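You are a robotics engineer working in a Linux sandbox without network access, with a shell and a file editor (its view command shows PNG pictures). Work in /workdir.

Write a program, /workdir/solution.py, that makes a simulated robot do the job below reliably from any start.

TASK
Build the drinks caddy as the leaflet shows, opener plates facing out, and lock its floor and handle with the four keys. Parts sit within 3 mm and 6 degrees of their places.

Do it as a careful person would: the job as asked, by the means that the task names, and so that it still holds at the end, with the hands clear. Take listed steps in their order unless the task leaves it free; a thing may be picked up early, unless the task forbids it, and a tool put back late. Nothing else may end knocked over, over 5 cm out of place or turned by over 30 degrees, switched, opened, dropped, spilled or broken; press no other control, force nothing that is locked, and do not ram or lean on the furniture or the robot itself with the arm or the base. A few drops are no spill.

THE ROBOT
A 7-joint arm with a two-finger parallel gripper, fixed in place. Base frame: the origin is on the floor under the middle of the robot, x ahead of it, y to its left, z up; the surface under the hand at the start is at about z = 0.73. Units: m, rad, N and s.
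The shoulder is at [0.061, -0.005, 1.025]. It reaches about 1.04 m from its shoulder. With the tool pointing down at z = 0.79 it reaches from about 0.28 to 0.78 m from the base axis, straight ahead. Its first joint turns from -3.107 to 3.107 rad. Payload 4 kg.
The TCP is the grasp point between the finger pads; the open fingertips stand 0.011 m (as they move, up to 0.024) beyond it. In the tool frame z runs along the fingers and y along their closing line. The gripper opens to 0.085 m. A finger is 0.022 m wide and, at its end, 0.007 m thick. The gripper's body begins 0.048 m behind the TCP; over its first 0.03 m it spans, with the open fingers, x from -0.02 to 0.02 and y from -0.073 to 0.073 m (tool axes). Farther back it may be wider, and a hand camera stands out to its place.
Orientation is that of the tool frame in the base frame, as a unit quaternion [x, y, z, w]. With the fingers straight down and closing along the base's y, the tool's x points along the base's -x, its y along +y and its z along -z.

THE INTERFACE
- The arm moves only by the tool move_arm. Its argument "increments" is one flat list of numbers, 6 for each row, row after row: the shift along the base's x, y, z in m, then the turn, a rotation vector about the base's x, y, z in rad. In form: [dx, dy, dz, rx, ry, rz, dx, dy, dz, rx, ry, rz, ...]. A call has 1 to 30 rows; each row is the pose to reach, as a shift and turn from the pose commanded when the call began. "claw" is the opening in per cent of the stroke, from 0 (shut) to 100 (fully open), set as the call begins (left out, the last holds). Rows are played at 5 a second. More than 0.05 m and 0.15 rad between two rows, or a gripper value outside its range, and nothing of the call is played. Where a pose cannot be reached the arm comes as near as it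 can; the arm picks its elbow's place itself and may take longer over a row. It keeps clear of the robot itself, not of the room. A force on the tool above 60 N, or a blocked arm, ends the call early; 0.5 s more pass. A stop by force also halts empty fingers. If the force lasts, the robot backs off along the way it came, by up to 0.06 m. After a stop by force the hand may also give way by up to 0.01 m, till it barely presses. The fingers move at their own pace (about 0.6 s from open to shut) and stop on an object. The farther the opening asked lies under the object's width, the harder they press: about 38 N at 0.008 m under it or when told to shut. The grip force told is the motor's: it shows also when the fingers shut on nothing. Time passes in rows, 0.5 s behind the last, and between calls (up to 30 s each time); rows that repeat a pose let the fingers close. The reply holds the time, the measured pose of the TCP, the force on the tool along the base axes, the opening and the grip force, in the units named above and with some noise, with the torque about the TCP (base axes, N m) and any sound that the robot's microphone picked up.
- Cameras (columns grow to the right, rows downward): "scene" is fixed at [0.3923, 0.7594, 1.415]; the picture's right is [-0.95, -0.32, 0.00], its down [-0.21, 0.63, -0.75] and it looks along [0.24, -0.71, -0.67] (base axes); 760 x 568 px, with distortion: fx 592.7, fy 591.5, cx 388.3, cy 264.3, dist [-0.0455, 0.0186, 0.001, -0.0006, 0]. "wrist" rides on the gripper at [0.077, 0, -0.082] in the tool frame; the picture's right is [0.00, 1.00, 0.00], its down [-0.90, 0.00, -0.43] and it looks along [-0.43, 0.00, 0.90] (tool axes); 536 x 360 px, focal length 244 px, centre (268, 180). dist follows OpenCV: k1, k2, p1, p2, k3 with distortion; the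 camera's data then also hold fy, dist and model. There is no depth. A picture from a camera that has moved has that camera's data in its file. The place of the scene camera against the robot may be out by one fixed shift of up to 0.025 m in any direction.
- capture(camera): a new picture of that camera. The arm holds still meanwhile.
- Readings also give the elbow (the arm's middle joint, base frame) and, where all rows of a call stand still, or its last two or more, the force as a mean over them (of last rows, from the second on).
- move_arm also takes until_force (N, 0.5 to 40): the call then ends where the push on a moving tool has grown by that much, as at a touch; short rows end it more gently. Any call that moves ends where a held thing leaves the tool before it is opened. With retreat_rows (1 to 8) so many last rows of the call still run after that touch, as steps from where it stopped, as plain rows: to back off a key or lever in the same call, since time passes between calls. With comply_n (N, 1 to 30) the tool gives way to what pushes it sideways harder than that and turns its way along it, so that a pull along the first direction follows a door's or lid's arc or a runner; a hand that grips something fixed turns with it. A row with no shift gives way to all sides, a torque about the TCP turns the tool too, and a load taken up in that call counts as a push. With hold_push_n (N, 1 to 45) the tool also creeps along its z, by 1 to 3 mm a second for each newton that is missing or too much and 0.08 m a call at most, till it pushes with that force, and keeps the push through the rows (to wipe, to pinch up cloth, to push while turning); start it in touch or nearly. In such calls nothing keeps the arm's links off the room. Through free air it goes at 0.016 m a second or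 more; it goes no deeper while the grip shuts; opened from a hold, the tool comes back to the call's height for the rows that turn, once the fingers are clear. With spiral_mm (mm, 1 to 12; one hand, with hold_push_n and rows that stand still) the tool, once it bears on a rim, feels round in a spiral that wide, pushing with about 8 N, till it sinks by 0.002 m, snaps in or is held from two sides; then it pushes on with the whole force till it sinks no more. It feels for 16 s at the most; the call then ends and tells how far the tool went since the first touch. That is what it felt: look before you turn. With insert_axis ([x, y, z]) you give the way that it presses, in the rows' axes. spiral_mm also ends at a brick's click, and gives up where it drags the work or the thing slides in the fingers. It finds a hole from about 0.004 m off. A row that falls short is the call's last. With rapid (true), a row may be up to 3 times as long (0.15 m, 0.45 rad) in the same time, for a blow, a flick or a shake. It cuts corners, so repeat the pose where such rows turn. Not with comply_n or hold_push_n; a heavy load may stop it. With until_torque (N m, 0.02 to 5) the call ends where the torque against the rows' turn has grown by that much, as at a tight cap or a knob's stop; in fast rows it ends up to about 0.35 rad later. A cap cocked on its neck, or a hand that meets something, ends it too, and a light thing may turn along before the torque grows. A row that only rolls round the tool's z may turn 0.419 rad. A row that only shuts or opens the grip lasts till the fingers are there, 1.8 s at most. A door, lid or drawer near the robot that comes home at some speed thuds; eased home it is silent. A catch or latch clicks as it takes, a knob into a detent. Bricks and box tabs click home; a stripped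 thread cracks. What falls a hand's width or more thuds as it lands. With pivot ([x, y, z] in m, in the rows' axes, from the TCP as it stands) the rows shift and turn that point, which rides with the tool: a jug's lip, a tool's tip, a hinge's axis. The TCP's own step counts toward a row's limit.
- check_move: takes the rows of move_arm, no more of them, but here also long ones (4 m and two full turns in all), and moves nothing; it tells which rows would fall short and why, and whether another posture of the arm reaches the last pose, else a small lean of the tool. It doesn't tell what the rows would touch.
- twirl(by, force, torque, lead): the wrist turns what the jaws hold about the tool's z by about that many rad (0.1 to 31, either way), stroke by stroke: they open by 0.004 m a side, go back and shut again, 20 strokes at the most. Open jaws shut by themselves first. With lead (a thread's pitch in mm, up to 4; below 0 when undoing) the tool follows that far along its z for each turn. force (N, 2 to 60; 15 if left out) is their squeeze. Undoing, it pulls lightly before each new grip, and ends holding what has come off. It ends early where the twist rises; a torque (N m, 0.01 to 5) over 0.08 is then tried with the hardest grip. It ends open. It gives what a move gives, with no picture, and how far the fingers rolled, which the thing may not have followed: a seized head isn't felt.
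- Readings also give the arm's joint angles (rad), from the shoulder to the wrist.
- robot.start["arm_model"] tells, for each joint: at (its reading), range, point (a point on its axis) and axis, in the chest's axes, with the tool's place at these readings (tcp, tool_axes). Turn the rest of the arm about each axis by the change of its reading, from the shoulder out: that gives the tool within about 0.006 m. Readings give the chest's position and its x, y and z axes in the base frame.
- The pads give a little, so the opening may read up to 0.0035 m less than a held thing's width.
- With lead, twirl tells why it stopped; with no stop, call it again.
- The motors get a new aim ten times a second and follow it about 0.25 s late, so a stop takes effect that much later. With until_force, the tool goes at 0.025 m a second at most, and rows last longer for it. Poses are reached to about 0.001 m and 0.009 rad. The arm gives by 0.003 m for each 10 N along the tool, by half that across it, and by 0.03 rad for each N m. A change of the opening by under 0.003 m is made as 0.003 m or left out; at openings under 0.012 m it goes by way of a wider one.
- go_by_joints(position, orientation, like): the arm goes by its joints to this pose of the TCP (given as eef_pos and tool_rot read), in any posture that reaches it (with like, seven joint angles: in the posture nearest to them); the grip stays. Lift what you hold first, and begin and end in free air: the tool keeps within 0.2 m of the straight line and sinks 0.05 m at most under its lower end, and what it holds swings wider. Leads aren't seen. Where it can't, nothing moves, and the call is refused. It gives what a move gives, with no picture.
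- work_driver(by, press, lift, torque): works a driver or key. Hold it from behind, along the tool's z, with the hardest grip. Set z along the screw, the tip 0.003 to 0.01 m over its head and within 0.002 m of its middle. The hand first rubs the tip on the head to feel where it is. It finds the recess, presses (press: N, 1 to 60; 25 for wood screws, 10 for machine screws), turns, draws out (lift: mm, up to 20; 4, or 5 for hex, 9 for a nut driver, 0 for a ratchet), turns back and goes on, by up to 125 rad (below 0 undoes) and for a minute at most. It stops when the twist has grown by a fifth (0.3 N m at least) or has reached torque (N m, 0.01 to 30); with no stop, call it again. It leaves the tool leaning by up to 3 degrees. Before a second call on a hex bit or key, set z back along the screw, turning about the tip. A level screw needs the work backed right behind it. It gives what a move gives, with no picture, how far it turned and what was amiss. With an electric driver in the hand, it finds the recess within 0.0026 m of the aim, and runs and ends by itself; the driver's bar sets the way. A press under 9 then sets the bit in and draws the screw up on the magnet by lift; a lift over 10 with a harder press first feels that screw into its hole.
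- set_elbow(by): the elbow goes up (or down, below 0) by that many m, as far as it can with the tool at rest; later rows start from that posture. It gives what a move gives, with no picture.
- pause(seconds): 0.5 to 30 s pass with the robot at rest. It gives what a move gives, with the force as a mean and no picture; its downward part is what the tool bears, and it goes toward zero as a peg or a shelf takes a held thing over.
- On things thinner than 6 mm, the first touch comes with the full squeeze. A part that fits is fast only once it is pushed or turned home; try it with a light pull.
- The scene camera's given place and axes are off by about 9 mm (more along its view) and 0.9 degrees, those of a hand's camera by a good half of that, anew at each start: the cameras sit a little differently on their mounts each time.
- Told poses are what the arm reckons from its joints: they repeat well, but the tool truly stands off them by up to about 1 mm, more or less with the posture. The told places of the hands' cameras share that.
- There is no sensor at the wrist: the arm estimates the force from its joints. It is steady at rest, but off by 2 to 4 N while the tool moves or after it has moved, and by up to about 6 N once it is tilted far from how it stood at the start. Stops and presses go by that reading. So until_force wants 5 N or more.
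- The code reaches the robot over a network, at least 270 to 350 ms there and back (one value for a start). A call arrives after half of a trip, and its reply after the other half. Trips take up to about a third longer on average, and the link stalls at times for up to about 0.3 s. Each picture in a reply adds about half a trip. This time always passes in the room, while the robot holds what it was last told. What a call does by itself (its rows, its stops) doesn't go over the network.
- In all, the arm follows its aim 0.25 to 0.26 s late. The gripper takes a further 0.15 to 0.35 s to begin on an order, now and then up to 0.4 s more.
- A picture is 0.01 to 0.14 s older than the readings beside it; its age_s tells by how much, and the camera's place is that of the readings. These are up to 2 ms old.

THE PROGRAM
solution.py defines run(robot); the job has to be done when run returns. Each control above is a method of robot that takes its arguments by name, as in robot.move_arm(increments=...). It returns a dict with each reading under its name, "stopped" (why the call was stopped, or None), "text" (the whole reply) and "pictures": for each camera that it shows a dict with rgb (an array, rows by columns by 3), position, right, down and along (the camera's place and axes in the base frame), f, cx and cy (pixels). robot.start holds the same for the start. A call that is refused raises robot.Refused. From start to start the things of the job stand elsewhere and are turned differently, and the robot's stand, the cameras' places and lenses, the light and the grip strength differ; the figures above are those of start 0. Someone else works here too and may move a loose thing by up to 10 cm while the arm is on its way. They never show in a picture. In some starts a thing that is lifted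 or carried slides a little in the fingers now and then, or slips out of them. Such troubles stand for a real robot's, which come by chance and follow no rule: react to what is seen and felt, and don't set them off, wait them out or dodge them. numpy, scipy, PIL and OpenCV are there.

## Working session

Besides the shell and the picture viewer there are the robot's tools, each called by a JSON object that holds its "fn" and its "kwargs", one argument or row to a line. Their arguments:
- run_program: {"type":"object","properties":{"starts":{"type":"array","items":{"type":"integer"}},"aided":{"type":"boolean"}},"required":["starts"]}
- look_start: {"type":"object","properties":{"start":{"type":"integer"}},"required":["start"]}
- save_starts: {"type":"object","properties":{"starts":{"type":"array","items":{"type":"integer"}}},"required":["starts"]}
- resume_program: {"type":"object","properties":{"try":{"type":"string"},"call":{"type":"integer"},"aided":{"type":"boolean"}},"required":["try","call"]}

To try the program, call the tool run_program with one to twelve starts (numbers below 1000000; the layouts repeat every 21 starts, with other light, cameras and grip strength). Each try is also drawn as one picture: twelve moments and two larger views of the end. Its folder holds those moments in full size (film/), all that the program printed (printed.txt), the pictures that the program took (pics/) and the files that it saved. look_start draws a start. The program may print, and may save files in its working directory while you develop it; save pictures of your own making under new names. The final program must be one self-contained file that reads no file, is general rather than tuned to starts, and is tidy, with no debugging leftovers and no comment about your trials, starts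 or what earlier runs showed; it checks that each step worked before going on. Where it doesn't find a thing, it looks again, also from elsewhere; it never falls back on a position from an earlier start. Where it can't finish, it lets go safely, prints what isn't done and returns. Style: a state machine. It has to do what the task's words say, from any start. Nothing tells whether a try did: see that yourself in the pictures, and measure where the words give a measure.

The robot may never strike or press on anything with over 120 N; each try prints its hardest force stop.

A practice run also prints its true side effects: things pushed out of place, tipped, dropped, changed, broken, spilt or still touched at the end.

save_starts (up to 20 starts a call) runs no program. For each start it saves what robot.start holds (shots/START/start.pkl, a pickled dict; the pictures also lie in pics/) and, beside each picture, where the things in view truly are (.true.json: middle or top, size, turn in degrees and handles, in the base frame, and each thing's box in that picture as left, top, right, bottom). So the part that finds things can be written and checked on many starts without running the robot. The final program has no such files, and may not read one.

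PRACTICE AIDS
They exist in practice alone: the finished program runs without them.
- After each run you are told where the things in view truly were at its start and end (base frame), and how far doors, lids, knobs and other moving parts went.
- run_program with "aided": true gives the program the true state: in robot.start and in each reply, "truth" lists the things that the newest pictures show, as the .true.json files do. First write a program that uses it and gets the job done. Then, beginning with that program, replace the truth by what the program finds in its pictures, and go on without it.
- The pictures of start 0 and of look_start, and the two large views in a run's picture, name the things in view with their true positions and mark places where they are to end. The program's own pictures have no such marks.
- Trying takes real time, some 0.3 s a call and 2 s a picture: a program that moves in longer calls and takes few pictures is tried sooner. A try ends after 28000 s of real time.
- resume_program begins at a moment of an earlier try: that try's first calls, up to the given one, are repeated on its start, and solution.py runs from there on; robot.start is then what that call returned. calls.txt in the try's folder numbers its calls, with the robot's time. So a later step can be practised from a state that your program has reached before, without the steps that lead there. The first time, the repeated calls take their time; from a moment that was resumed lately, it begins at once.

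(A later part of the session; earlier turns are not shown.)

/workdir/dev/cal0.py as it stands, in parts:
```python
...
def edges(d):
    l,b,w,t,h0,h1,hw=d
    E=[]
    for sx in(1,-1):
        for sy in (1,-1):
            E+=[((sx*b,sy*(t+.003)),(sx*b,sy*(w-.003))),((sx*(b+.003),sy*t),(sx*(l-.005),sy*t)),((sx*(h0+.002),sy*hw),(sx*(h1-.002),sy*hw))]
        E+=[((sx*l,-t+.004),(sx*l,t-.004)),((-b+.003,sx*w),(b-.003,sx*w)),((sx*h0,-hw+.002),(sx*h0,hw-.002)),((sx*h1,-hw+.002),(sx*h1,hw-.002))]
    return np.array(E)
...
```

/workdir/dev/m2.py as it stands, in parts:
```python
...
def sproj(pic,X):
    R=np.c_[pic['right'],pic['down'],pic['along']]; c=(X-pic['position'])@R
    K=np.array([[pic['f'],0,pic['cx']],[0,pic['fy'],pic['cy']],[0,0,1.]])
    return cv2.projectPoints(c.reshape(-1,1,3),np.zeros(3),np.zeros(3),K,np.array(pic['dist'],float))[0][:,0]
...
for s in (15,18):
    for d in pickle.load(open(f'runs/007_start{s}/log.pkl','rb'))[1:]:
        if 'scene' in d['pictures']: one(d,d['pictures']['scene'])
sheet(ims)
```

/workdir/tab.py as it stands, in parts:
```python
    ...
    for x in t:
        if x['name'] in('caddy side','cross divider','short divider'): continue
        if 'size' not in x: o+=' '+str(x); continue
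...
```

View /workdir/pics/a.png

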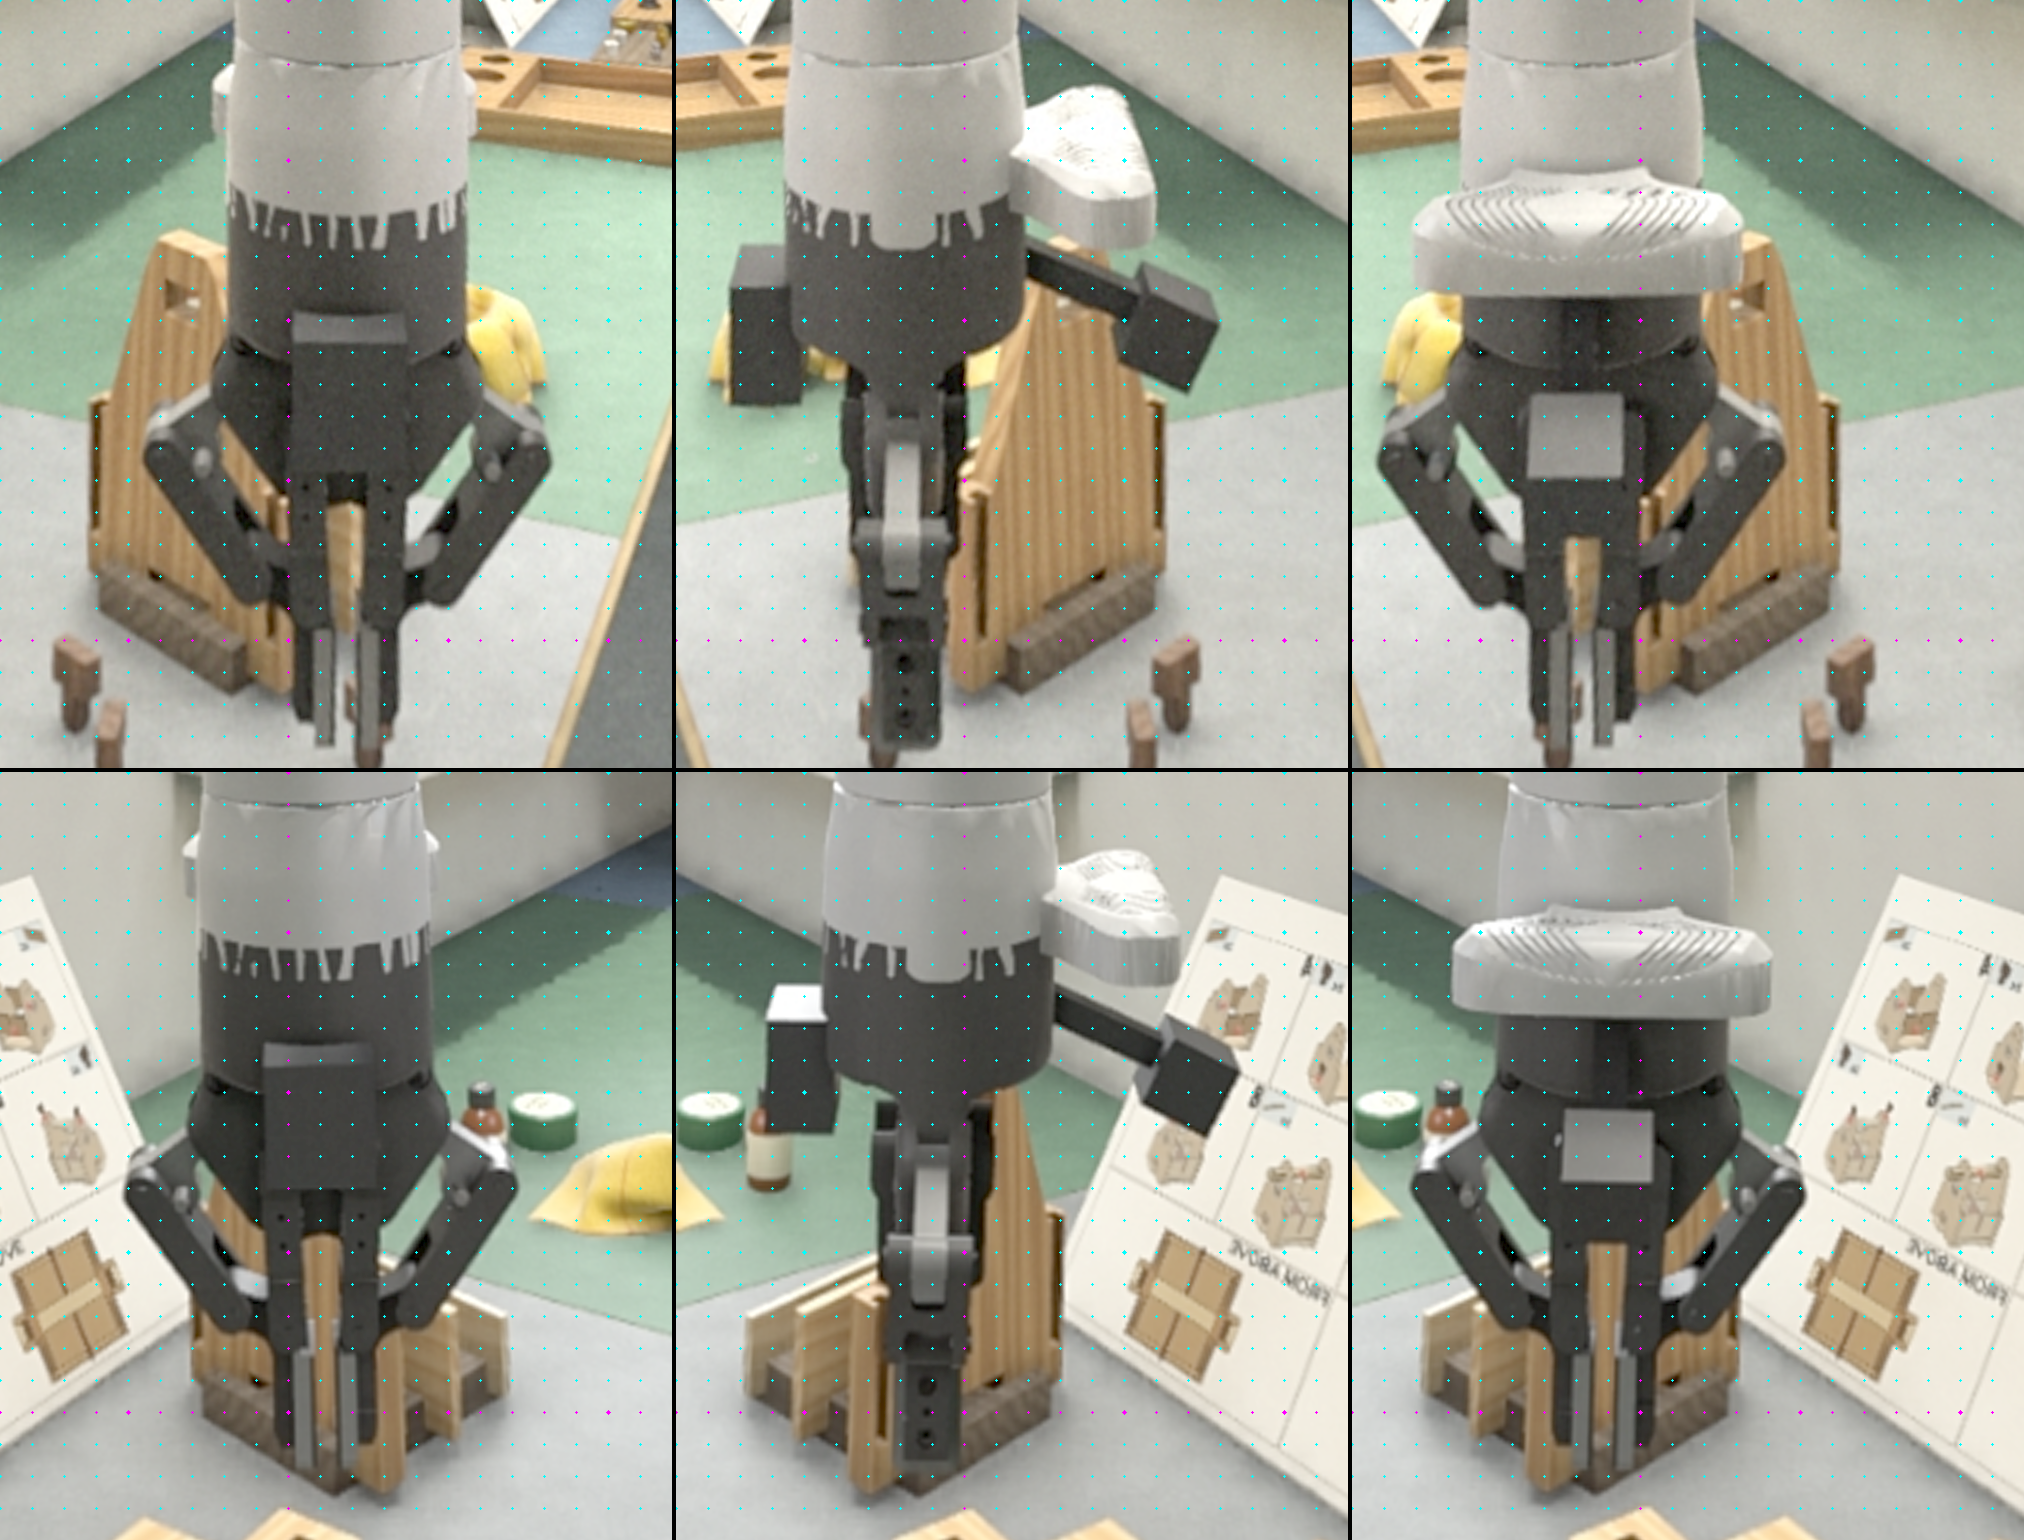

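```bash
mkdir -p /workdir/src; cd /workdir; cat > src/a_geometry.py <<'E'
import cv2
import numpy as np
from scipy.ndimage import gaussian_filter1d
from scipy.spatial.transform import Rotation

MM = 0.001
DEG = np.pi / 180
TABLE = 0.73


# ---------------------------------------------------------------- poses

def turn(vector):
    return Rotation.from_rotvec(vector).as_matrix()


def pose(position=(0, 0, 0), rotation=None):
    out = np.eye(4)
    out[:3, 3] = position
    if rotation is not None:
        out[:3, :3] = rotation
    return out


def shift(x=0.0, y=0.0, z=0.0):
    """A translation given in millimetres."""
    return pose((x * MM, y * MM, z * MM))


def spin(x=0.0, y=0.0, z=0.0):
    """A rotation vector given in degrees."""
    return pose(rotation=turn(np.array([x, y, z]) * DEG))


def on_table(x, y, yaw):
    return pose((x, y, TABLE), turn([0, 0, yaw]))


def inv(a):
    return pose(-a[:3, :3].T @ a[:3, 3], a[:3, :3].T)


def apply(a, points):
    return np.asarray(points) @ a[:3, :3].T + a[:3, 3]


def from_step(step):
    return pose(step[:3], turn(step[3:6]))


def to_step(a):
    return np.r_[a[:3, 3], Rotation.from_matrix(a[:3, :3]).as_rotvec()]


def step_between(a, b):
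    """Shift and turn, in base axes, that lead from pose a to pose b."""
    return np.r_[b[:3, 3] - a[:3, 3], Rotation.from_matrix(b[:3, :3] @ a[:3, :3].T).as_rotvec()]


def stepped(a, step):
    return pose(a[:3, 3] + step[:3], turn(step[3:]) @ a[:3, :3])


def apart(a, b):
    """Distance in millimetres and angle in degrees between two poses."""
    step = step_between(a, b)
    return np.linalg.norm(step[:3]) / MM, np.linalg.norm(step[3:]) / DEG


def heading(a):
    return np.arctan2(a[1, 0], a[0, 0])


def wrap(angle):
    return (angle + np.pi) % (2 * np.pi) - np.pi


def between(a, b, length, angle):
    """Evenly spaced poses after a, up to and including b."""
    step = step_between(a, b)
    count = int(np.ceil(max(np.linalg.norm(step[:3]) / length, np.linalg.norm(step[3:]) / angle, 1)))
    return [stepped(a, step * (k + 1) / count) for k in range(count)]


# ---------------------------------------------------------------- shapes

def rectangle(u0, u1, v0, v1):
    return [(u0, v0), (u1, v0), (u1, v1), (u0, v1)]


def mirrored(half):
    """A whole outline from its right half, which is listed from bottom to top."""
    return list(half) + [(-u, v) for u, v in half[::-1]]


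class Shape:
    """Convex solids for hiding and collisions, and the edges that a camera can see.

    Outlines are in millimetres, counter-clockwise in the two axes that follow `axis`."""

    def __init__(self):
        self.solids, self.edges = [], []

    @staticmethod
    def _lift(axis, flat, height):
        return np.roll(np.r_[height, flat], axis)

    def solid(self, axis, outline, low, high, spacing=7.0):
        ring = cv2.convexHull(np.array(outline, np.float32))[:, 0].astype(float)
        up = self._lift(axis, (0, 0), 1.0)
        planes, points = [np.r_[up, high * MM], np.r_[-up, -low * MM]], []
        for a, b in zip(ring, np.roll(ring, -1, 0)):
            normal = np.array([b[1] - a[1], a[0] - b[0]]) / np.linalg.norm(b - a)
            planes.append(np.r_[self._lift(axis, normal, 0), normal @ a * MM])
            for p, q in (((a, low), (b, low)), ((a, high), (b, high)), ((a, low), (a, high))):
                p, q = self._lift(axis, *p), self._lift(axis, *q)
                points.append(np.linspace(p, q, int(np.linalg.norm(q - p) / spacing) + 2) * MM)
        self.solids.append((np.array(planes), np.vstack(points)))
        return self

    def edge(self, a, b, face, other):
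        self.edges.append((np.array(a) * MM, np.array(b) * MM, face, other))
        return self

    def rim(self, axis, outline, low, high, faces=(-1, 1), corners=True):
        """The edges of an extruded outline; a clockwise outline is a hole."""
        ring = np.array(outline, float)
        up = self._lift(axis, (0, 0), 1.0)
        runs = np.roll(ring, -1, 0) - ring
        normals = [self._lift(axis, np.array([r[1], -r[0]]) / np.linalg.norm(r), 0) for r in runs]
        for k, a in enumerate(ring):
            for face in faces:
                level = high if face > 0 else low
                self.edge(self._lift(axis, a, level), self._lift(axis, a + runs[k], level), face * up, normals[k])
            bend = np.cross(normals[k - 1], normals[k]) @ up
            if corners and bend > 0.25:
                self.edge(self._lift(axis, a, low), self._lift(axis, a, high), normals[k - 1], normals[k])
        return self

    def hole(self, axis, outline, low, high):
        return self.rim(axis, outline[::-1], low, high, corners=False)

    def block(self, axis, outline, low, high):
        return self.solid(axis, outline, low, high).rim(axis, outline, low, high)


def floor_shape():
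    """Origin on the table under the middle; x runs along the tenons."""
    shape = Shape().solid(2, rectangle(-68, 68, -80, 80), 12, 24).solid(2, rectangle(-112, 112, -25, 25), 12, 24)
    shape.solid(2, rectangle(-62, 62, -76, 76), 0, 12)
    shape.rim(2, mirrored([(68, -80), (68, -25), (112, -25), (112, 25), (68, 25), (68, 80)]), 12, 24)
    for x in (-92.5, 92.5):
        shape.hole(2, rectangle(x - 6.1, x + 6.1, -6.1, 6.1), 12, 24)
    return shape


def end_shape():
    """Origin in the middle of the foot; the opener plate faces +x, the grooves -x."""
    peak = [(64, 100), (28, 201), (20, 212)]
    shape = Shape().solid(0, rectangle(-80, 80, 0, 100), -9, 9).solid(0, mirrored(peak), -9, 9)
    shape.solid(0, rectangle(-17, 17, 116, 150), 9, 11.5)
    shape.rim(0, mirrored([(80, 0), (80, 100)] + peak), -9, 9)
    shape.hole(0, rectangle(-13.7, 13.7, 172.3, 191.7), -9, 9)
    return shape


def board_shape(thickness, half):
    """A standing board: x across its faces, y along it, origin in the middle of its foot."""
    length, height = np.max(half, 0)
    shape = Shape().solid(0, rectangle(-length, length, 0, height), -thickness / 2, thickness / 2)
    return shape.rim(0, mirrored(half), -thickness / 2, thickness / 2)


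def handle_shape():
    shape = Shape().block(2, rectangle(-112, 112, -13, 13), 0, 18)
    for x in (-92.5, 92.5):
        shape.hole(2, rectangle(x - 6.1, x + 6.1, -6.1, 6.1), 0, 18)
    return shape


def key_shape():
    """Origin at the tip of the shank; the head is long in y."""
    shape = Shape().solid(0, rectangle(-14, 14, 22, 42), -5.5, 5.5, 4).solid(0, rectangle(-5.5, 5.5, 0, 22), -5.5, 5.5, 4)
    shape.rim(0, rectangle(-14, 14, 22, 42), -5.5, 5.5)
    for x in (-1, 1):
        for y in (-1, 1):
            shape.edge((5.5 * x, 5.5 * y, 2), (5.5 * x, 5.5 * y, 22), np.array([x, 0, 0]), np.array([0, y, 0]))
    return shape


def key_block_shape():
    shape = Shape().block(2, rectangle(-88, 88, -18, 18), 0, 24)
    for x in (-66, -22, 22, 66):
        shape.hole(2, rectangle(x - 6.3, x + 6.3, -6.3, 6.3), 0, 24)
    return shape


def leaflet_shape():
    """Origin in the middle of the lower edge; the sheet leans back toward +x."""
    shape = Shape().solid(1, [(0, 0), (265, 186), (0, 193)], -210, 210, 12)
    face, back = np.array([-0.819, 0, 0.574]), np.array([0.819, 0, -0.574])
    corners = [(0, -210, 0), (0, 210, 0), (186, 210, 265), (186, -210, 265)]
    for a, b in zip(corners, corners[1:] + corners[:1]):
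        shape.edge(a, b, face, back)
    return shape


SHAPES = {
    "floor": floor_shape(),
    "end": end_shape(),
    "side": board_shape(8, [(75, 0), (75, 72), (3.5, 72), (3.5, 48)]),
    "cross divider": board_shape(6, [(67.5, 0), (67.5, 24), (76.5, 24), (76.5, 0), (84, 0), (84, 48), (3.5, 48), (3.5, 24)]),
    "short divider": board_shape(6, [(3.5, 24), (3.5, 0), (67, 0), (67, 48)]),
    "handle": handle_shape(),
    "key": key_shape(),
    "rack": Shape().block(2, rectangle(-73.5, 73.5, -55, 55), 0, 26),
    "key block": key_block_shape(),
    "leaflet": leaflet_shape(),
}
RACK_SLOTS = {"end": shift(-52, 0, 8), "side": shift(4, 0, 8), "divider": shift(56, 0, 8)}


class Thing:
    def __init__(self, kind, place, shape=None):
        self.kind, self.place, self.shape = kind, place, shape or SHAPES[kind]


class Solids:
    """The convex solids of several things, gathered in one frame."""

    def __init__(self, things):
        self.planes, self.points = [], []
        for thing in things:
            for planes, points in thing.shape.solids:
                normals = planes[:, :3] @ thing.place[:3, :3].T
                self.planes.append(np.c_[normals, planes[:, 3] + normals @ thing.place[:3, 3]])
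                self.points.append(apply(thing.place, points))
        self.low = np.array([p.min(0) for p in self.points]).reshape(-1, 3)
        self.high = np.array([p.max(0) for p in self.points]).reshape(-1, 3)

    def hide(self, points, eye, grow):
        """Which points lie behind a solid, seen from the eye."""
        if not self.planes or not len(points):
            return np.zeros(len(points), bool)
        planes = np.vstack(self.planes)
        first = np.cumsum([0] + [len(p) for p in self.planes[:-1]])
        height = points @ planes[:, :3].T - planes[:, 3] - grow
        slope = (eye - points) @ planes[:, :3].T
        slope[np.abs(slope) < 1e-9] = 1e-9
        cross = -height / slope
        enter = np.maximum.reduceat(np.where(slope < 0, cross, 0), first, 1)
        leave = np.minimum.reduceat(np.where(slope > 0, cross, 1), first, 1)
        return (np.maximum(enter, 0) < np.minimum(leave, 1)).any(1)

    def gap(self, other, place, reach=0.02):
        """The least distance, up to `reach`, to another set of solids that stands at `place`."""
        best = reach
        if not self.planes:
            return best
        middle = apply(place, (other.low + other.high) / 2)
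        half = (other.high - other.low) / 2 @ np.abs(place[:3, :3]).T
        spread = np.maximum(self.low[:, None] - (middle + half), (middle - half) - self.high[:, None]).max(2)
        back = inv(place)
        for i, k in zip(*np.nonzero(spread < reach)):
            if spread[i, k] < best:
                for planes, points in ((self.planes[i], apply(place, other.points[k])),
                                       (other.planes[k], apply(back, self.points[i]))):
                    best = min(best, (points @ planes[:, :3].T - planes[:, 3]).max(1).min())
        return best


# ---------------------------------------------------------------- the hand

FULL_OPENING = 85.2
CAMERA_MOUNT = pose((0.0769, 0, -0.0803), turn([0, -25.5 * DEG, 0]) @ turn([0, 0, np.pi / 2]))


def finger_swing(opening):
    """How far the finger links are swung in, and how far the tips stand beyond the TCP (mm)."""
    out = 37 - (FULL_OPENING - opening) / 2
    return np.arcsin(37 / 57.5) - np.arcsin(out / 57.5), np.sqrt(57.5 ** 2 - out ** 2) - 33


def hand_shape(opening):
    swing, tip = finger_swing(opening)
    half = opening / 2
    knuckle = (30.6 + 31.5 * np.cos(swing) + 4.1 * np.sin(swing), -83.5 + 31.5 * np.sin(swing) - 4.1 * np.cos(swing))
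    octagon = np.array([(np.cos(a), np.sin(a)) for a in (np.arange(8) + 0.5) * np.pi / 4]) * 1.08
    shape = Shape()
    for side in (-1, 1):
        def sided(outline):
            return np.array(outline) * (side, 1)

        def links(pivots):
            return sided(np.vstack([np.array(p) + 6.3 * octagon for p in pivots]))

        shape.solid(0, sided(rectangle(half, half + 7, tip - 38, tip)), -11, 11, 4)
        shape.solid(0, sided(rectangle(half + 6, half + 14, tip - 38, tip - 8)), -11, 11, 5)
        shape.solid(0, links([(half + 7.5, tip - 42), (half + 25.5, tip - 46), knuckle, (30.6, -83.5)]), -14, 14)
        shape.solid(0, links([(half + 7.5, tip - 44.5), (13.2, -77.5)]), -19.5, 19.5)
    shape.solid(0, [(-22, -63), (22, -63), (40, -82), (40, -100), (-40, -100), (-40, -82)], -20, 20)
    shape.solid(2, 39 * octagon, -190, -96, 10).solid(2, 48 * octagon, -350, -190, 20)
    shape.solid(2, rectangle(-55, -33, -18, 18), -124, -83)
    shape.solid(1, [(-90, 63), (-80, 90), (-108, 102), (-135, 40), (-124, 38)], -16, 16)
    shape.solid(2, rectangle(35, 80, -49, 49), -168, -135, 10)
    for side in (-1, 1):
        inner, ahead, back = np.array([0, -side, 0]), np.array([0, 0, 1]), np.array([-1, 0, 0])
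        shape.edge((-10, side * half, tip), (10, side * half, tip), inner, ahead)
        shape.edge((-11, side * half, tip - 2), (-11, side * half, tip - 30), inner, back)
        shape.edge((11, side * (half + 0.5), tip), (11, side * (half + 6), tip), -back, ahead)
    return shape


def grasp(point, toward, tilt, roll=0.0, opening=28.0):
    """The tool's pose over an upright part, with the middle of the fingertips at `point` (mm).

    The camera stands toward the bearing `toward`; `tilt` swings the fingertips to the camera's
    side and `roll` swings them along the closing line (all in degrees)."""
    return (shift(*point) @ spin(z=toward) @ spin(y=-tilt) @ spin(x=180 + roll)
            @ shift(z=-finger_swing(opening)[1]))
E
cat > src/b_vision.py <<'E'


# ---------------------------------------------------------------- pictures and edge fitting

class View:
    """One picture of the hand camera. `mount` corrects the camera's told pose."""

    def __init__(self, picture, opening, mount):
        self.rgb = picture["rgb"].astype(np.float32)
        axes = np.c_[picture["right"], picture["down"], picture["along"]]
        self.told = pose(picture["position"], Rotation.from_matrix(axes).as_matrix())
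        self.tool = self.told @ inv(CAMERA_MOUNT)
        self.focal, self.centre = picture["f"], np.array([picture["cx"], picture["cy"]])
        self.hand = Thing("hand", self.tool, hand_shape(opening))
        self.hand_solids = Solids([self.hand])
        self.hand_solids.planes = self.hand_solids.planes[:9]
        self.mount = mount

    @property
    def camera(self):
        return self.told @ self.mount

    def project(self, points):
        local = apply(inv(self.camera), points)
        return local[:, :2] / np.maximum(local[:, 2:], 1e-3) * self.focal + self.centre

    def inside(self, pixels, border=3):
        size = np.array(self.rgb.shape[1::-1])
        return ((pixels > border) & (pixels < size - 1 - border)).all(1)

    def sees(self, points, others=None):
        eye = self.camera[:3, 3]
        seen = self.inside(self.project(points))
        seen[seen] = ~self.hand_solids.hide(points[seen], eye, 1.2 * MM)
        if others is not None:
            seen[seen] = ~others.hide(points[seen], eye, -0.4 * MM)
        return seen

    def read(self, pixels, image=None):
        """The picture's values at a two-dimensional array of pixel positions."""
        pixels = pixels.astype(np.float32)
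        return cv2.remap(self.rgb if image is None else image, pixels[..., 0], pixels[..., 1],
                         cv2.INTER_LINEAR, borderMode=cv2.BORDER_REPLICATE)


class Samples:
    """Points on the visible edges of some things, with the picture's contrast across each."""

    STEP = 0.5

    def __init__(self, view, things, others, reach, spacing=3.0):
        self.view, self.reach = view, reach
        eye = view.camera[:3, 3]
        points, runs, labels = [np.zeros((0, 3))], [np.zeros((0, 3))], [np.zeros(0, int)]
        for thing in things:
            local_eye = apply(inv(thing.place), eye)
            for a, b, face, other in thing.shape.edges:
                if max(face @ (local_eye - a), other @ (local_eye - a)) <= 0:
                    continue
                ends = apply(thing.place, [a, b])
                length = min(np.linalg.norm(np.subtract(*view.project(ends))), 400)
                if length > 4:
                    along = np.linspace(1.8 / length, 1 - 1.8 / length, max(int(length / spacing), 1))
                    points.append(ends[0] + along[:, None] * (ends[1] - ends[0]))
                    runs.append(np.tile((b - a) @ thing.place[:3, :3].T / np.linalg.norm(b - a), (len(along), 1)))
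                    labels.append(np.full(len(along), len(labels)))
        points, runs, labels = np.vstack(points), np.vstack(runs), np.concatenate(labels)
        if things[0].kind == "hand":
            seen = view.inside(view.project(points))
        else:
            seen = view.sees(points, Solids(things))
            seen[seen] = ~others.hide(points[seen], eye, 0.2 * MM)
        self.points, labels = points[seen], labels[seen]
        self.count = len(self.points)
        if not self.count:
            return
        self.pixels = view.project(self.points)
        tangent = view.project(self.points + runs[seen] * MM) - self.pixels
        tangent /= np.linalg.norm(tangent, axis=1, keepdims=True)
        self.normal = tangent[:, ::-1] * (1, -1)
        self.weight = 1 / np.maximum(np.bincount(labels)[labels] / 6, 1) / self._crowding(tangent, labels)
        self._scan(tangent)

    def _crowding(self, tangent, labels):
        """Parallel edges that lie close together in the picture disturb each other."""
        offset = self.pixels[None] - self.pixels[:, None]
        across = np.abs((offset * self.normal[:, None]).sum(2))
        along = np.abs((offset * tangent[:, None]).sum(2))
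        near = (across < 2.8) & (along < 3) & (labels[None] != labels[:, None]) & (np.abs(tangent @ tangent.T) > 0.9)
        return np.where(near.any(1), 6.0, 1.0)

    def _scan(self, tangent):
        self.offsets = np.arange(-self.reach - 3, self.reach + 3.01, self.STEP)
        line = self.pixels[:, None] + self.offsets[None, :, None] * self.normal[:, None]
        colour = sum(self.view.read(line + k * tangent[:, None]) for k in (-1.2, 0, 1.2)) / 3
        slope = gaussian_filter1d(colour, 0.7 / self.STEP, axis=1, order=1, mode="nearest") / self.STEP
        slope += 1.0 * (slope - slope.mean(2, keepdims=True))
        sharp = np.linalg.norm(slope, axis=2) / np.sqrt(3)
        level = gaussian_filter1d(colour.mean(2), 2 / self.STEP, axis=1, mode="nearest")
        self.contrast = sharp / (level + 40)
        left, middle, right = sharp[:, :-2], sharp[:, 1:-1], sharp[:, 2:]
        peak = (middle > left) & (middle >= right) & (self.contrast[:, 1:-1] > 0.022)
        self.peak_at = self.offsets[1:-1] + self.STEP * 0.5 * (left - right) / np.minimum(left - 2 * middle + right, -1e-6)
        self.peak_size = np.where(peak, np.minimum(self.contrast[:, 1:-1] / 0.09, 1.0), 0)

    def camera_motion(self):
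        """Pixels of movement across the edges for a movement of the points in the camera's frame."""
        local = apply(inv(self.view.camera), self.points)
        scale = self.view.focal / local[:, 2:]
        return local, np.c_[self.normal, -(self.normal * local[:, :2]).sum(1) / local[:, 2]] * scale

    def motion(self, frame):
        """The same for a step (shift and turn) of the things in the axes of `frame`."""
        gradient = self.camera_motion()[1] @ self.view.camera[:3, :3].T @ frame[:3, :3]
        return np.c_[gradient, np.cross(apply(inv(frame), self.points), gradient)]

    def mount_motion(self):
        local, gradient = self.camera_motion()
        return -np.c_[gradient, np.cross(local, gradient)]

    def match(self, predicted, width):
        """For each sample the edge nearest to its predicted offset, and the trust in it."""
        trust = self.peak_size * np.exp(-0.5 * ((self.peak_at - predicted[:, None]) / width) ** 2)
        best = trust.argmax(1)
        rows = np.arange(self.count)
        return self.peak_at[rows, best], trust[rows, best]

    def votes(self, motion, steps):
        """How well each of many steps lays the samples on edges."""
        support = np.minimum(self.contrast / 0.09, 1.0) * self.peak_size.max(1, keepdims=True) ** 0
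        support = support - 0.5 * gaussian_filter1d(support, 2.5 / self.STEP, axis=1, mode="nearest")
        index = np.rint((motion @ steps.T - self.offsets[0]) / self.STEP).astype(int)
        index = np.clip(index, 0, len(self.offsets) - 1)
        return np.sqrt(self.weight) @ np.take_along_axis(support, index, 1)


def solve(groups, motions, prior, start, widths):
    """Robust least squares for a step that lays the samples on the picture's edges.

    `prior` holds the step's standard deviations, `start` the part of it already taken."""
    step = np.zeros(len(prior))
    for width in widths:
        normal = np.diag(1 / prior ** 2)
        right = -start / prior ** 2
        for group, motion in zip(groups, motions):
            found, trust = group.match(motion @ step, width)
            weighted = motion.T * (trust * group.weight / 0.25 ** 2)
            normal = normal + weighted @ motion
            right = right + weighted @ found
        step = np.linalg.solve(normal, right)
    return step, normal


class Fit:
    """Lays a rigid group of things on the edges in some pictures.

    `prior` gives how far the group may be off, in the axes of `frame` (mm and degrees);
    `search` maps up to three of these six freedoms to a range that is tried throughout."""

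    UNIT = np.array([MM] * 3 + [DEG] * 3)

    def __init__(self, views, things, others, frame, prior, search=None):
        self.things, self.frame = things, frame
        self.score, self.count, self.spread = 0.0, 0, np.array(prior, float)
        self.step = np.zeros(6)
        others = Solids(others)
        prior = np.array(prior) * self.UNIT
        if search:
            self._search(views, others, search)
        for widths in ((1.5, 1.2, 1.0), (0.9, 0.7, 0.6, 0.6)):
            groups = self._sample(views, others, 3)
            if not groups:
                return
            motions = [g.motion(frame) for g in groups]
            step, normal = solve(groups, motions, prior, self.step, widths)
            self.step = self.step + step
        hits = [g.match(m @ step, 0.8)[1] > 0.2 for g, m in zip(groups, motions)]
        weights = np.sqrt(np.concatenate([g.weight for g in groups]))
        self.count = len(weights)
        self.score = weights @ np.concatenate(hits) / weights.sum()
        self.spread = np.sqrt(np.diag(np.linalg.inv(normal))) / self.UNIT

    @property
    def move(self):
        return self.frame @ from_step(self.step) @ inv(self.frame)

    @property
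    def offset(self):
        """The step in millimetres and degrees."""
        return self.step / self.UNIT

    def moved(self):
        move = self.move
        return [Thing(t.kind, move @ t.place, t.shape) for t in self.things]

    def adopt(self):
        for thing, moved in zip(self.things, self.moved()):
            thing.place = moved.place

    def _sample(self, views, others, reach, spacing=3.0):
        groups = [Samples(view, self.moved(), others, reach, spacing) for view in views]
        return [g for g in groups if g.count]

    def _search(self, views, others, search):
        groups = self._sample(views, others, 1, 5.0)
        if not groups:
            return
        speed = np.percentile(np.abs(np.vstack([g.motion(self.frame) for g in groups])), 90, axis=0) * self.UNIT
        spans = {axis: span * speed[axis] for axis, span in search.items()}
        lines = [np.linspace(-span, span, 2 * int(np.clip(np.ceil(spans[axis]), 1, 12)) + 1) * self.UNIT[axis]
                 for axis, span in search.items()]
        steps = np.zeros((np.prod([len(line) for line in lines]), 6))
        steps[:, list(search)] = np.stack(np.meshgrid(*lines), -1).reshape(-1, len(lines))
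        groups = self._sample(views, others, int(min(sum(spans.values()), 45)) + 1, 5.0)
        votes = sum(g.votes(g.motion(self.frame), steps) for g in groups)
        self.step = steps[votes.argmax()]


def calibrate(views, floor, others):
    """Finds the camera's true mount from views of the floor board; returns the share of edges met."""
    prior = np.array([5, 5, 5, 1, 1, 1, 30, 30, 0.7, 0.1, 0.1, 10]) * np.tile(Fit.UNIT, 2)
    others = Solids(others)
    total = np.zeros(12)
    for reach, widths in ((12, (6, 5, 4, 3)), (6, (3, 2, 1.5)), (3, (1.2, 0.8)), (3, (0.7, 0.6, 0.6))):
        groups = [g for g in (Samples(view, [floor], others, reach) for view in views) if g.count]
        motions = [np.c_[g.mount_motion(), g.motion(floor.place)] for g in groups]
        step, _ = solve(groups, motions, prior, total, widths)
        total += step
        floor.place = floor.place @ from_step(step[6:])
        for view in views:
            view.mount = from_step(total[:6])
    return np.mean(np.concatenate([g.match(m @ step, 0.8)[1] > 0.2 for g, m in zip(groups, motions)]))
E
cat > dev/lib.py <<'E'
import glob,pickle,time,sys
for f in sorted(glob.glob('/workdir/src/*.py')): exec(compile(open(f).read(),f,'exec'))
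np.set_printoptions(precision=2,suppress=True,linewidth=200)
def survey_logs():
    out={}
    for d in glob.glob('/workdir/runs/00[67]_start*')+glob.glob('/workdir/runs/*_svy*'):
        out[int(d.split('start')[1])]=d
    return dict(sorted(out.items()))
def load(d):
    L=pickle.load(open(d+'/log.pkl','rb'))
    T={}
    for x in L:
        for t in x.get('truth') or []:
            if 'yaw' in t and 'size' in t: T[(t['name'],tuple(t['centre']))]=t
    things=[]
    for t in T.values():
        k=t['name'].replace('caddy ','').replace('tusk ','').replace('end rack','rack').replace('board rack','rack')
        if k not in SHAPES: continue
        p=on_table(*t['centre'][:2],t['yaw']*DEG); p[2,3]=t['foot_top_z'][0]
        if t['name']=='end rack': p=p@spin(z=180)
        if k=='leaflet': p=p@spin(z=90)@shift(-96.5)
        things.append(Thing(k,p))
    V=[View(x['pictures']['wrist'],x['gripper_width']*1000,np.eye(4)) for x in L[1:] if 'wrist' in x['pictures']]
    return V,things
def draw(view,things,others=(),sc=2,box=None):
    im=cv2.resize(view.rgb,None,fx=sc,fy=sc,interpolation=cv2.INTER_CUBIC).clip(0,255); im=((im/255)**0.8*255).astype(np.uint8)
    for t in things:
        g=Samples(view,[t],Solids([o for o in list(things)+list(others) if o is not t and o.kind!='hand']),3)
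        if not g.count: continue
        ok=g.match(np.zeros(g.count),0.8)[1]>0.2
        for u,o in zip(g.pixels,ok): cv2.circle(im,tuple(np.rint(((u+0.5)*sc-0.5)*16).astype(int).tolist()),14,(0,255,0) if o else (255,0,255),-1,cv2.LINE_AA,4)
    if box: im=im[box[1]*sc:box[3]*sc,box[0]*sc:box[2]*sc]
    return im
def sheet(ims,W=2150,name='/workdir/pics/a.png'):
    x=y=h=0; pl=[]
    for im in ims:
        if x+im.shape[1]>W: x=0;y+=h+2;h=0
        pl.append((x,y)); x+=im.shape[1]+2; h=max(h,im.shape[0])
    M=np.zeros((y+h,max(a+im.shape[1] for (a,b),im in zip(pl,ims)),3),np.uint8)
    for (a,b),im in zip(pl,ims): M[b:b+im.shape[0],a:a+im.shape[1]]=im
    cv2.imwrite(name,M[...,::-1])
E
cat > dev/t_cal.py <<'E'
from lib import *
for s,d in survey_logs().items():
    V,T=load(d); V=V[:9]; fl=[t for t in T if t.kind=='floor'][0]; p0=fl.place.copy(); oth=[t for t in T if t is not fl]
    t0=time.time(); q=calibrate(V,fl,oth); t1=time.time()-t0
    m=to_step(V[0].mount)/Fit.UNIT
    f=Fit(V[:1]+V[3:4]+V[6:],[V[0].hand],[],V[0].tool,[3,3,3,.01,.01,.01]) if 0 else None
    hs=[Fit([v],[v.hand],[],v.tool,[3,3,3,.01,.01,.01],{0:3,1:2,2:3}) for v in (V[0],V[3],V[6],V[7])]
    per=np.array([Fit([v],[fl],oth,fl.place,[3,3,3,.01,.01,1]).offset for v in V[6:]])
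    print(s,round(q,2),m,'floor',(to_step(inv(p0)@fl.place)/Fit.UNIT)[[0,1,2,5]],'hand',np.median([h.offset[:3] for h in hs],0),np.std([h.offset[:3] for h in hs],0),round(hs[0].score,2),'z',per[:,2],round(t1,1))
    if s==0: sheet([draw(V[k],T+[V[k].hand]) for k in (3,5,6,8)])
E
cd dev; python3 t_cal.py
```

```text
0 0.98 [-7.01 -0.36  8.03 -0.39 -0.4  -0.02] floor [ 0.47  0.   -0.38  0.31] hand [ 0.23  0.82 -0.25] [0.03 0.01 0.04] 0.83 z [-0.48 -0.62 -0.18] 0.3
1 0.97 [ 0.04  0.17 -7.56 -0.25 -0.09 -0.03] floor [-0.02 -0.37 -0.21 -0.38] hand [-0.24  0.98 -1.  ] [0.69 0.32 0.76] 0.86 z [-0.13 -0.23 -0.25] 0.2
2 0.97 [-8.42  4.86 -0.98  0.18  0.65 -0.17] floor [-0.01 -0.34  0.33 -0.19] hand [-1.8  -0.19 -1.34] [0.96 0.08 0.13] 0.68 z [-0.4  -0.7  -0.22] 0.2
4 0.98 [ -0.64  -0.27 -15.45  -0.28  -0.17  -0.28] floor [ 0.16  0.53  0.46 -0.35] hand [ 1.77  0.44 -2.48] [1.07 0.04 0.1 ] 0.88 z [0.4  0.24 0.  ] 0.2
5 0.97 [ 1.08  2.45 -0.8   0.19 -0.1  -0.25] floor [-0.8   0.15 -0.15 -0.04] hand [ 0.22 -0.19 -0.64] [0.66 0.29 0.53] 0.59 z [ 0.25 -0.24  0.27] 0.2
6 0.98 [  2.91  -5.63 -13.1    0.03   0.42   0.19] floor [-0.05 -1.    1.76  0.22] hand [ 0.78  0.18 -2.3 ] [0.05 0.02 0.05] 0.88 z [-0.31 -0.4  -0.45] 0.2
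7 0.99 [ 0.53 -2.02  8.14 -0.36 -0.24  0.45] floor [-0.55 -0.13  0.29  0.15] hand [ 0.61 -0.09 -0.96] [0.05 0.02 0.02] 0.88 z [-0.49 -0.69 -0.33] 0.3
8 0.98 [-1.98  5.41  1.66  0.15 -0.25  0.4 ] floor [ 1.4  -0.45 -0.42  0.32] hand [ 0.27  0.43 -1.24] [0.57 0.28 0.69] 0.83 z [-0.45 -0.41 -0.64] 0.3
9 0.99 [ 0.01  1.68  4.88 -0.19  0.09  0.54] floor [ 0.99  1.12  0.5  -0.22] hand [ 0.71  0.38 -1.12] [0.07 0.02 0.02] 0.83 z [-0.14 -0.36 -0.24] 0.2
10 0.94 [  3.82  -0.97 -14.01   0.32  -0.36   0.44] floor [ 1.18 -0.7  -0.35  0.33] hand [ 1.04  0.67 -1.12] [0.05 0.03 0.15] 0.85 z [-0.27 -0.31 -0.7 ] 0.3
12 0.97 [ 3.96  7.35  5.6  -0.22 -0.1   0.29] floor [ 0.93  0.4  -0.83 -0.07] hand [-0.38  0.49 -0.05] [0.03 0.02 0.03] 0.81 z [-0.15 -0.16  0.16] 0.3
14 0.97 [-2.4   0.17 -4.49  0.23 -0.26  0.71] floor [-0.97  1.18  0.87  0.23] hand [ 0.19  0.31 -1.92] [0.07 0.03 0.05] 0.86 z [-0.88  0.13 -0.42] 0.2
15 0.98 [-2.32 -1.96  0.58 -0.51  0.35 -0.17] floor [ 0.62  1.72 -0.62  0.03] hand [0.71 0.16 0.27] [1.1  0.03 1.39] 0.91 z [ 0.04  0.05 -0.09] 0.3
18 0.96 [ 2.39  7.23 -4.49 -0.45 -0.35 -0.09] floor [-0.14 -0.94 -0.56  0.04] hand [ 0.07  0.35 -0.43] [0.1  0.03 0.04] 0.86 z [-0.27 -0.63 -0.26] 0.3
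```

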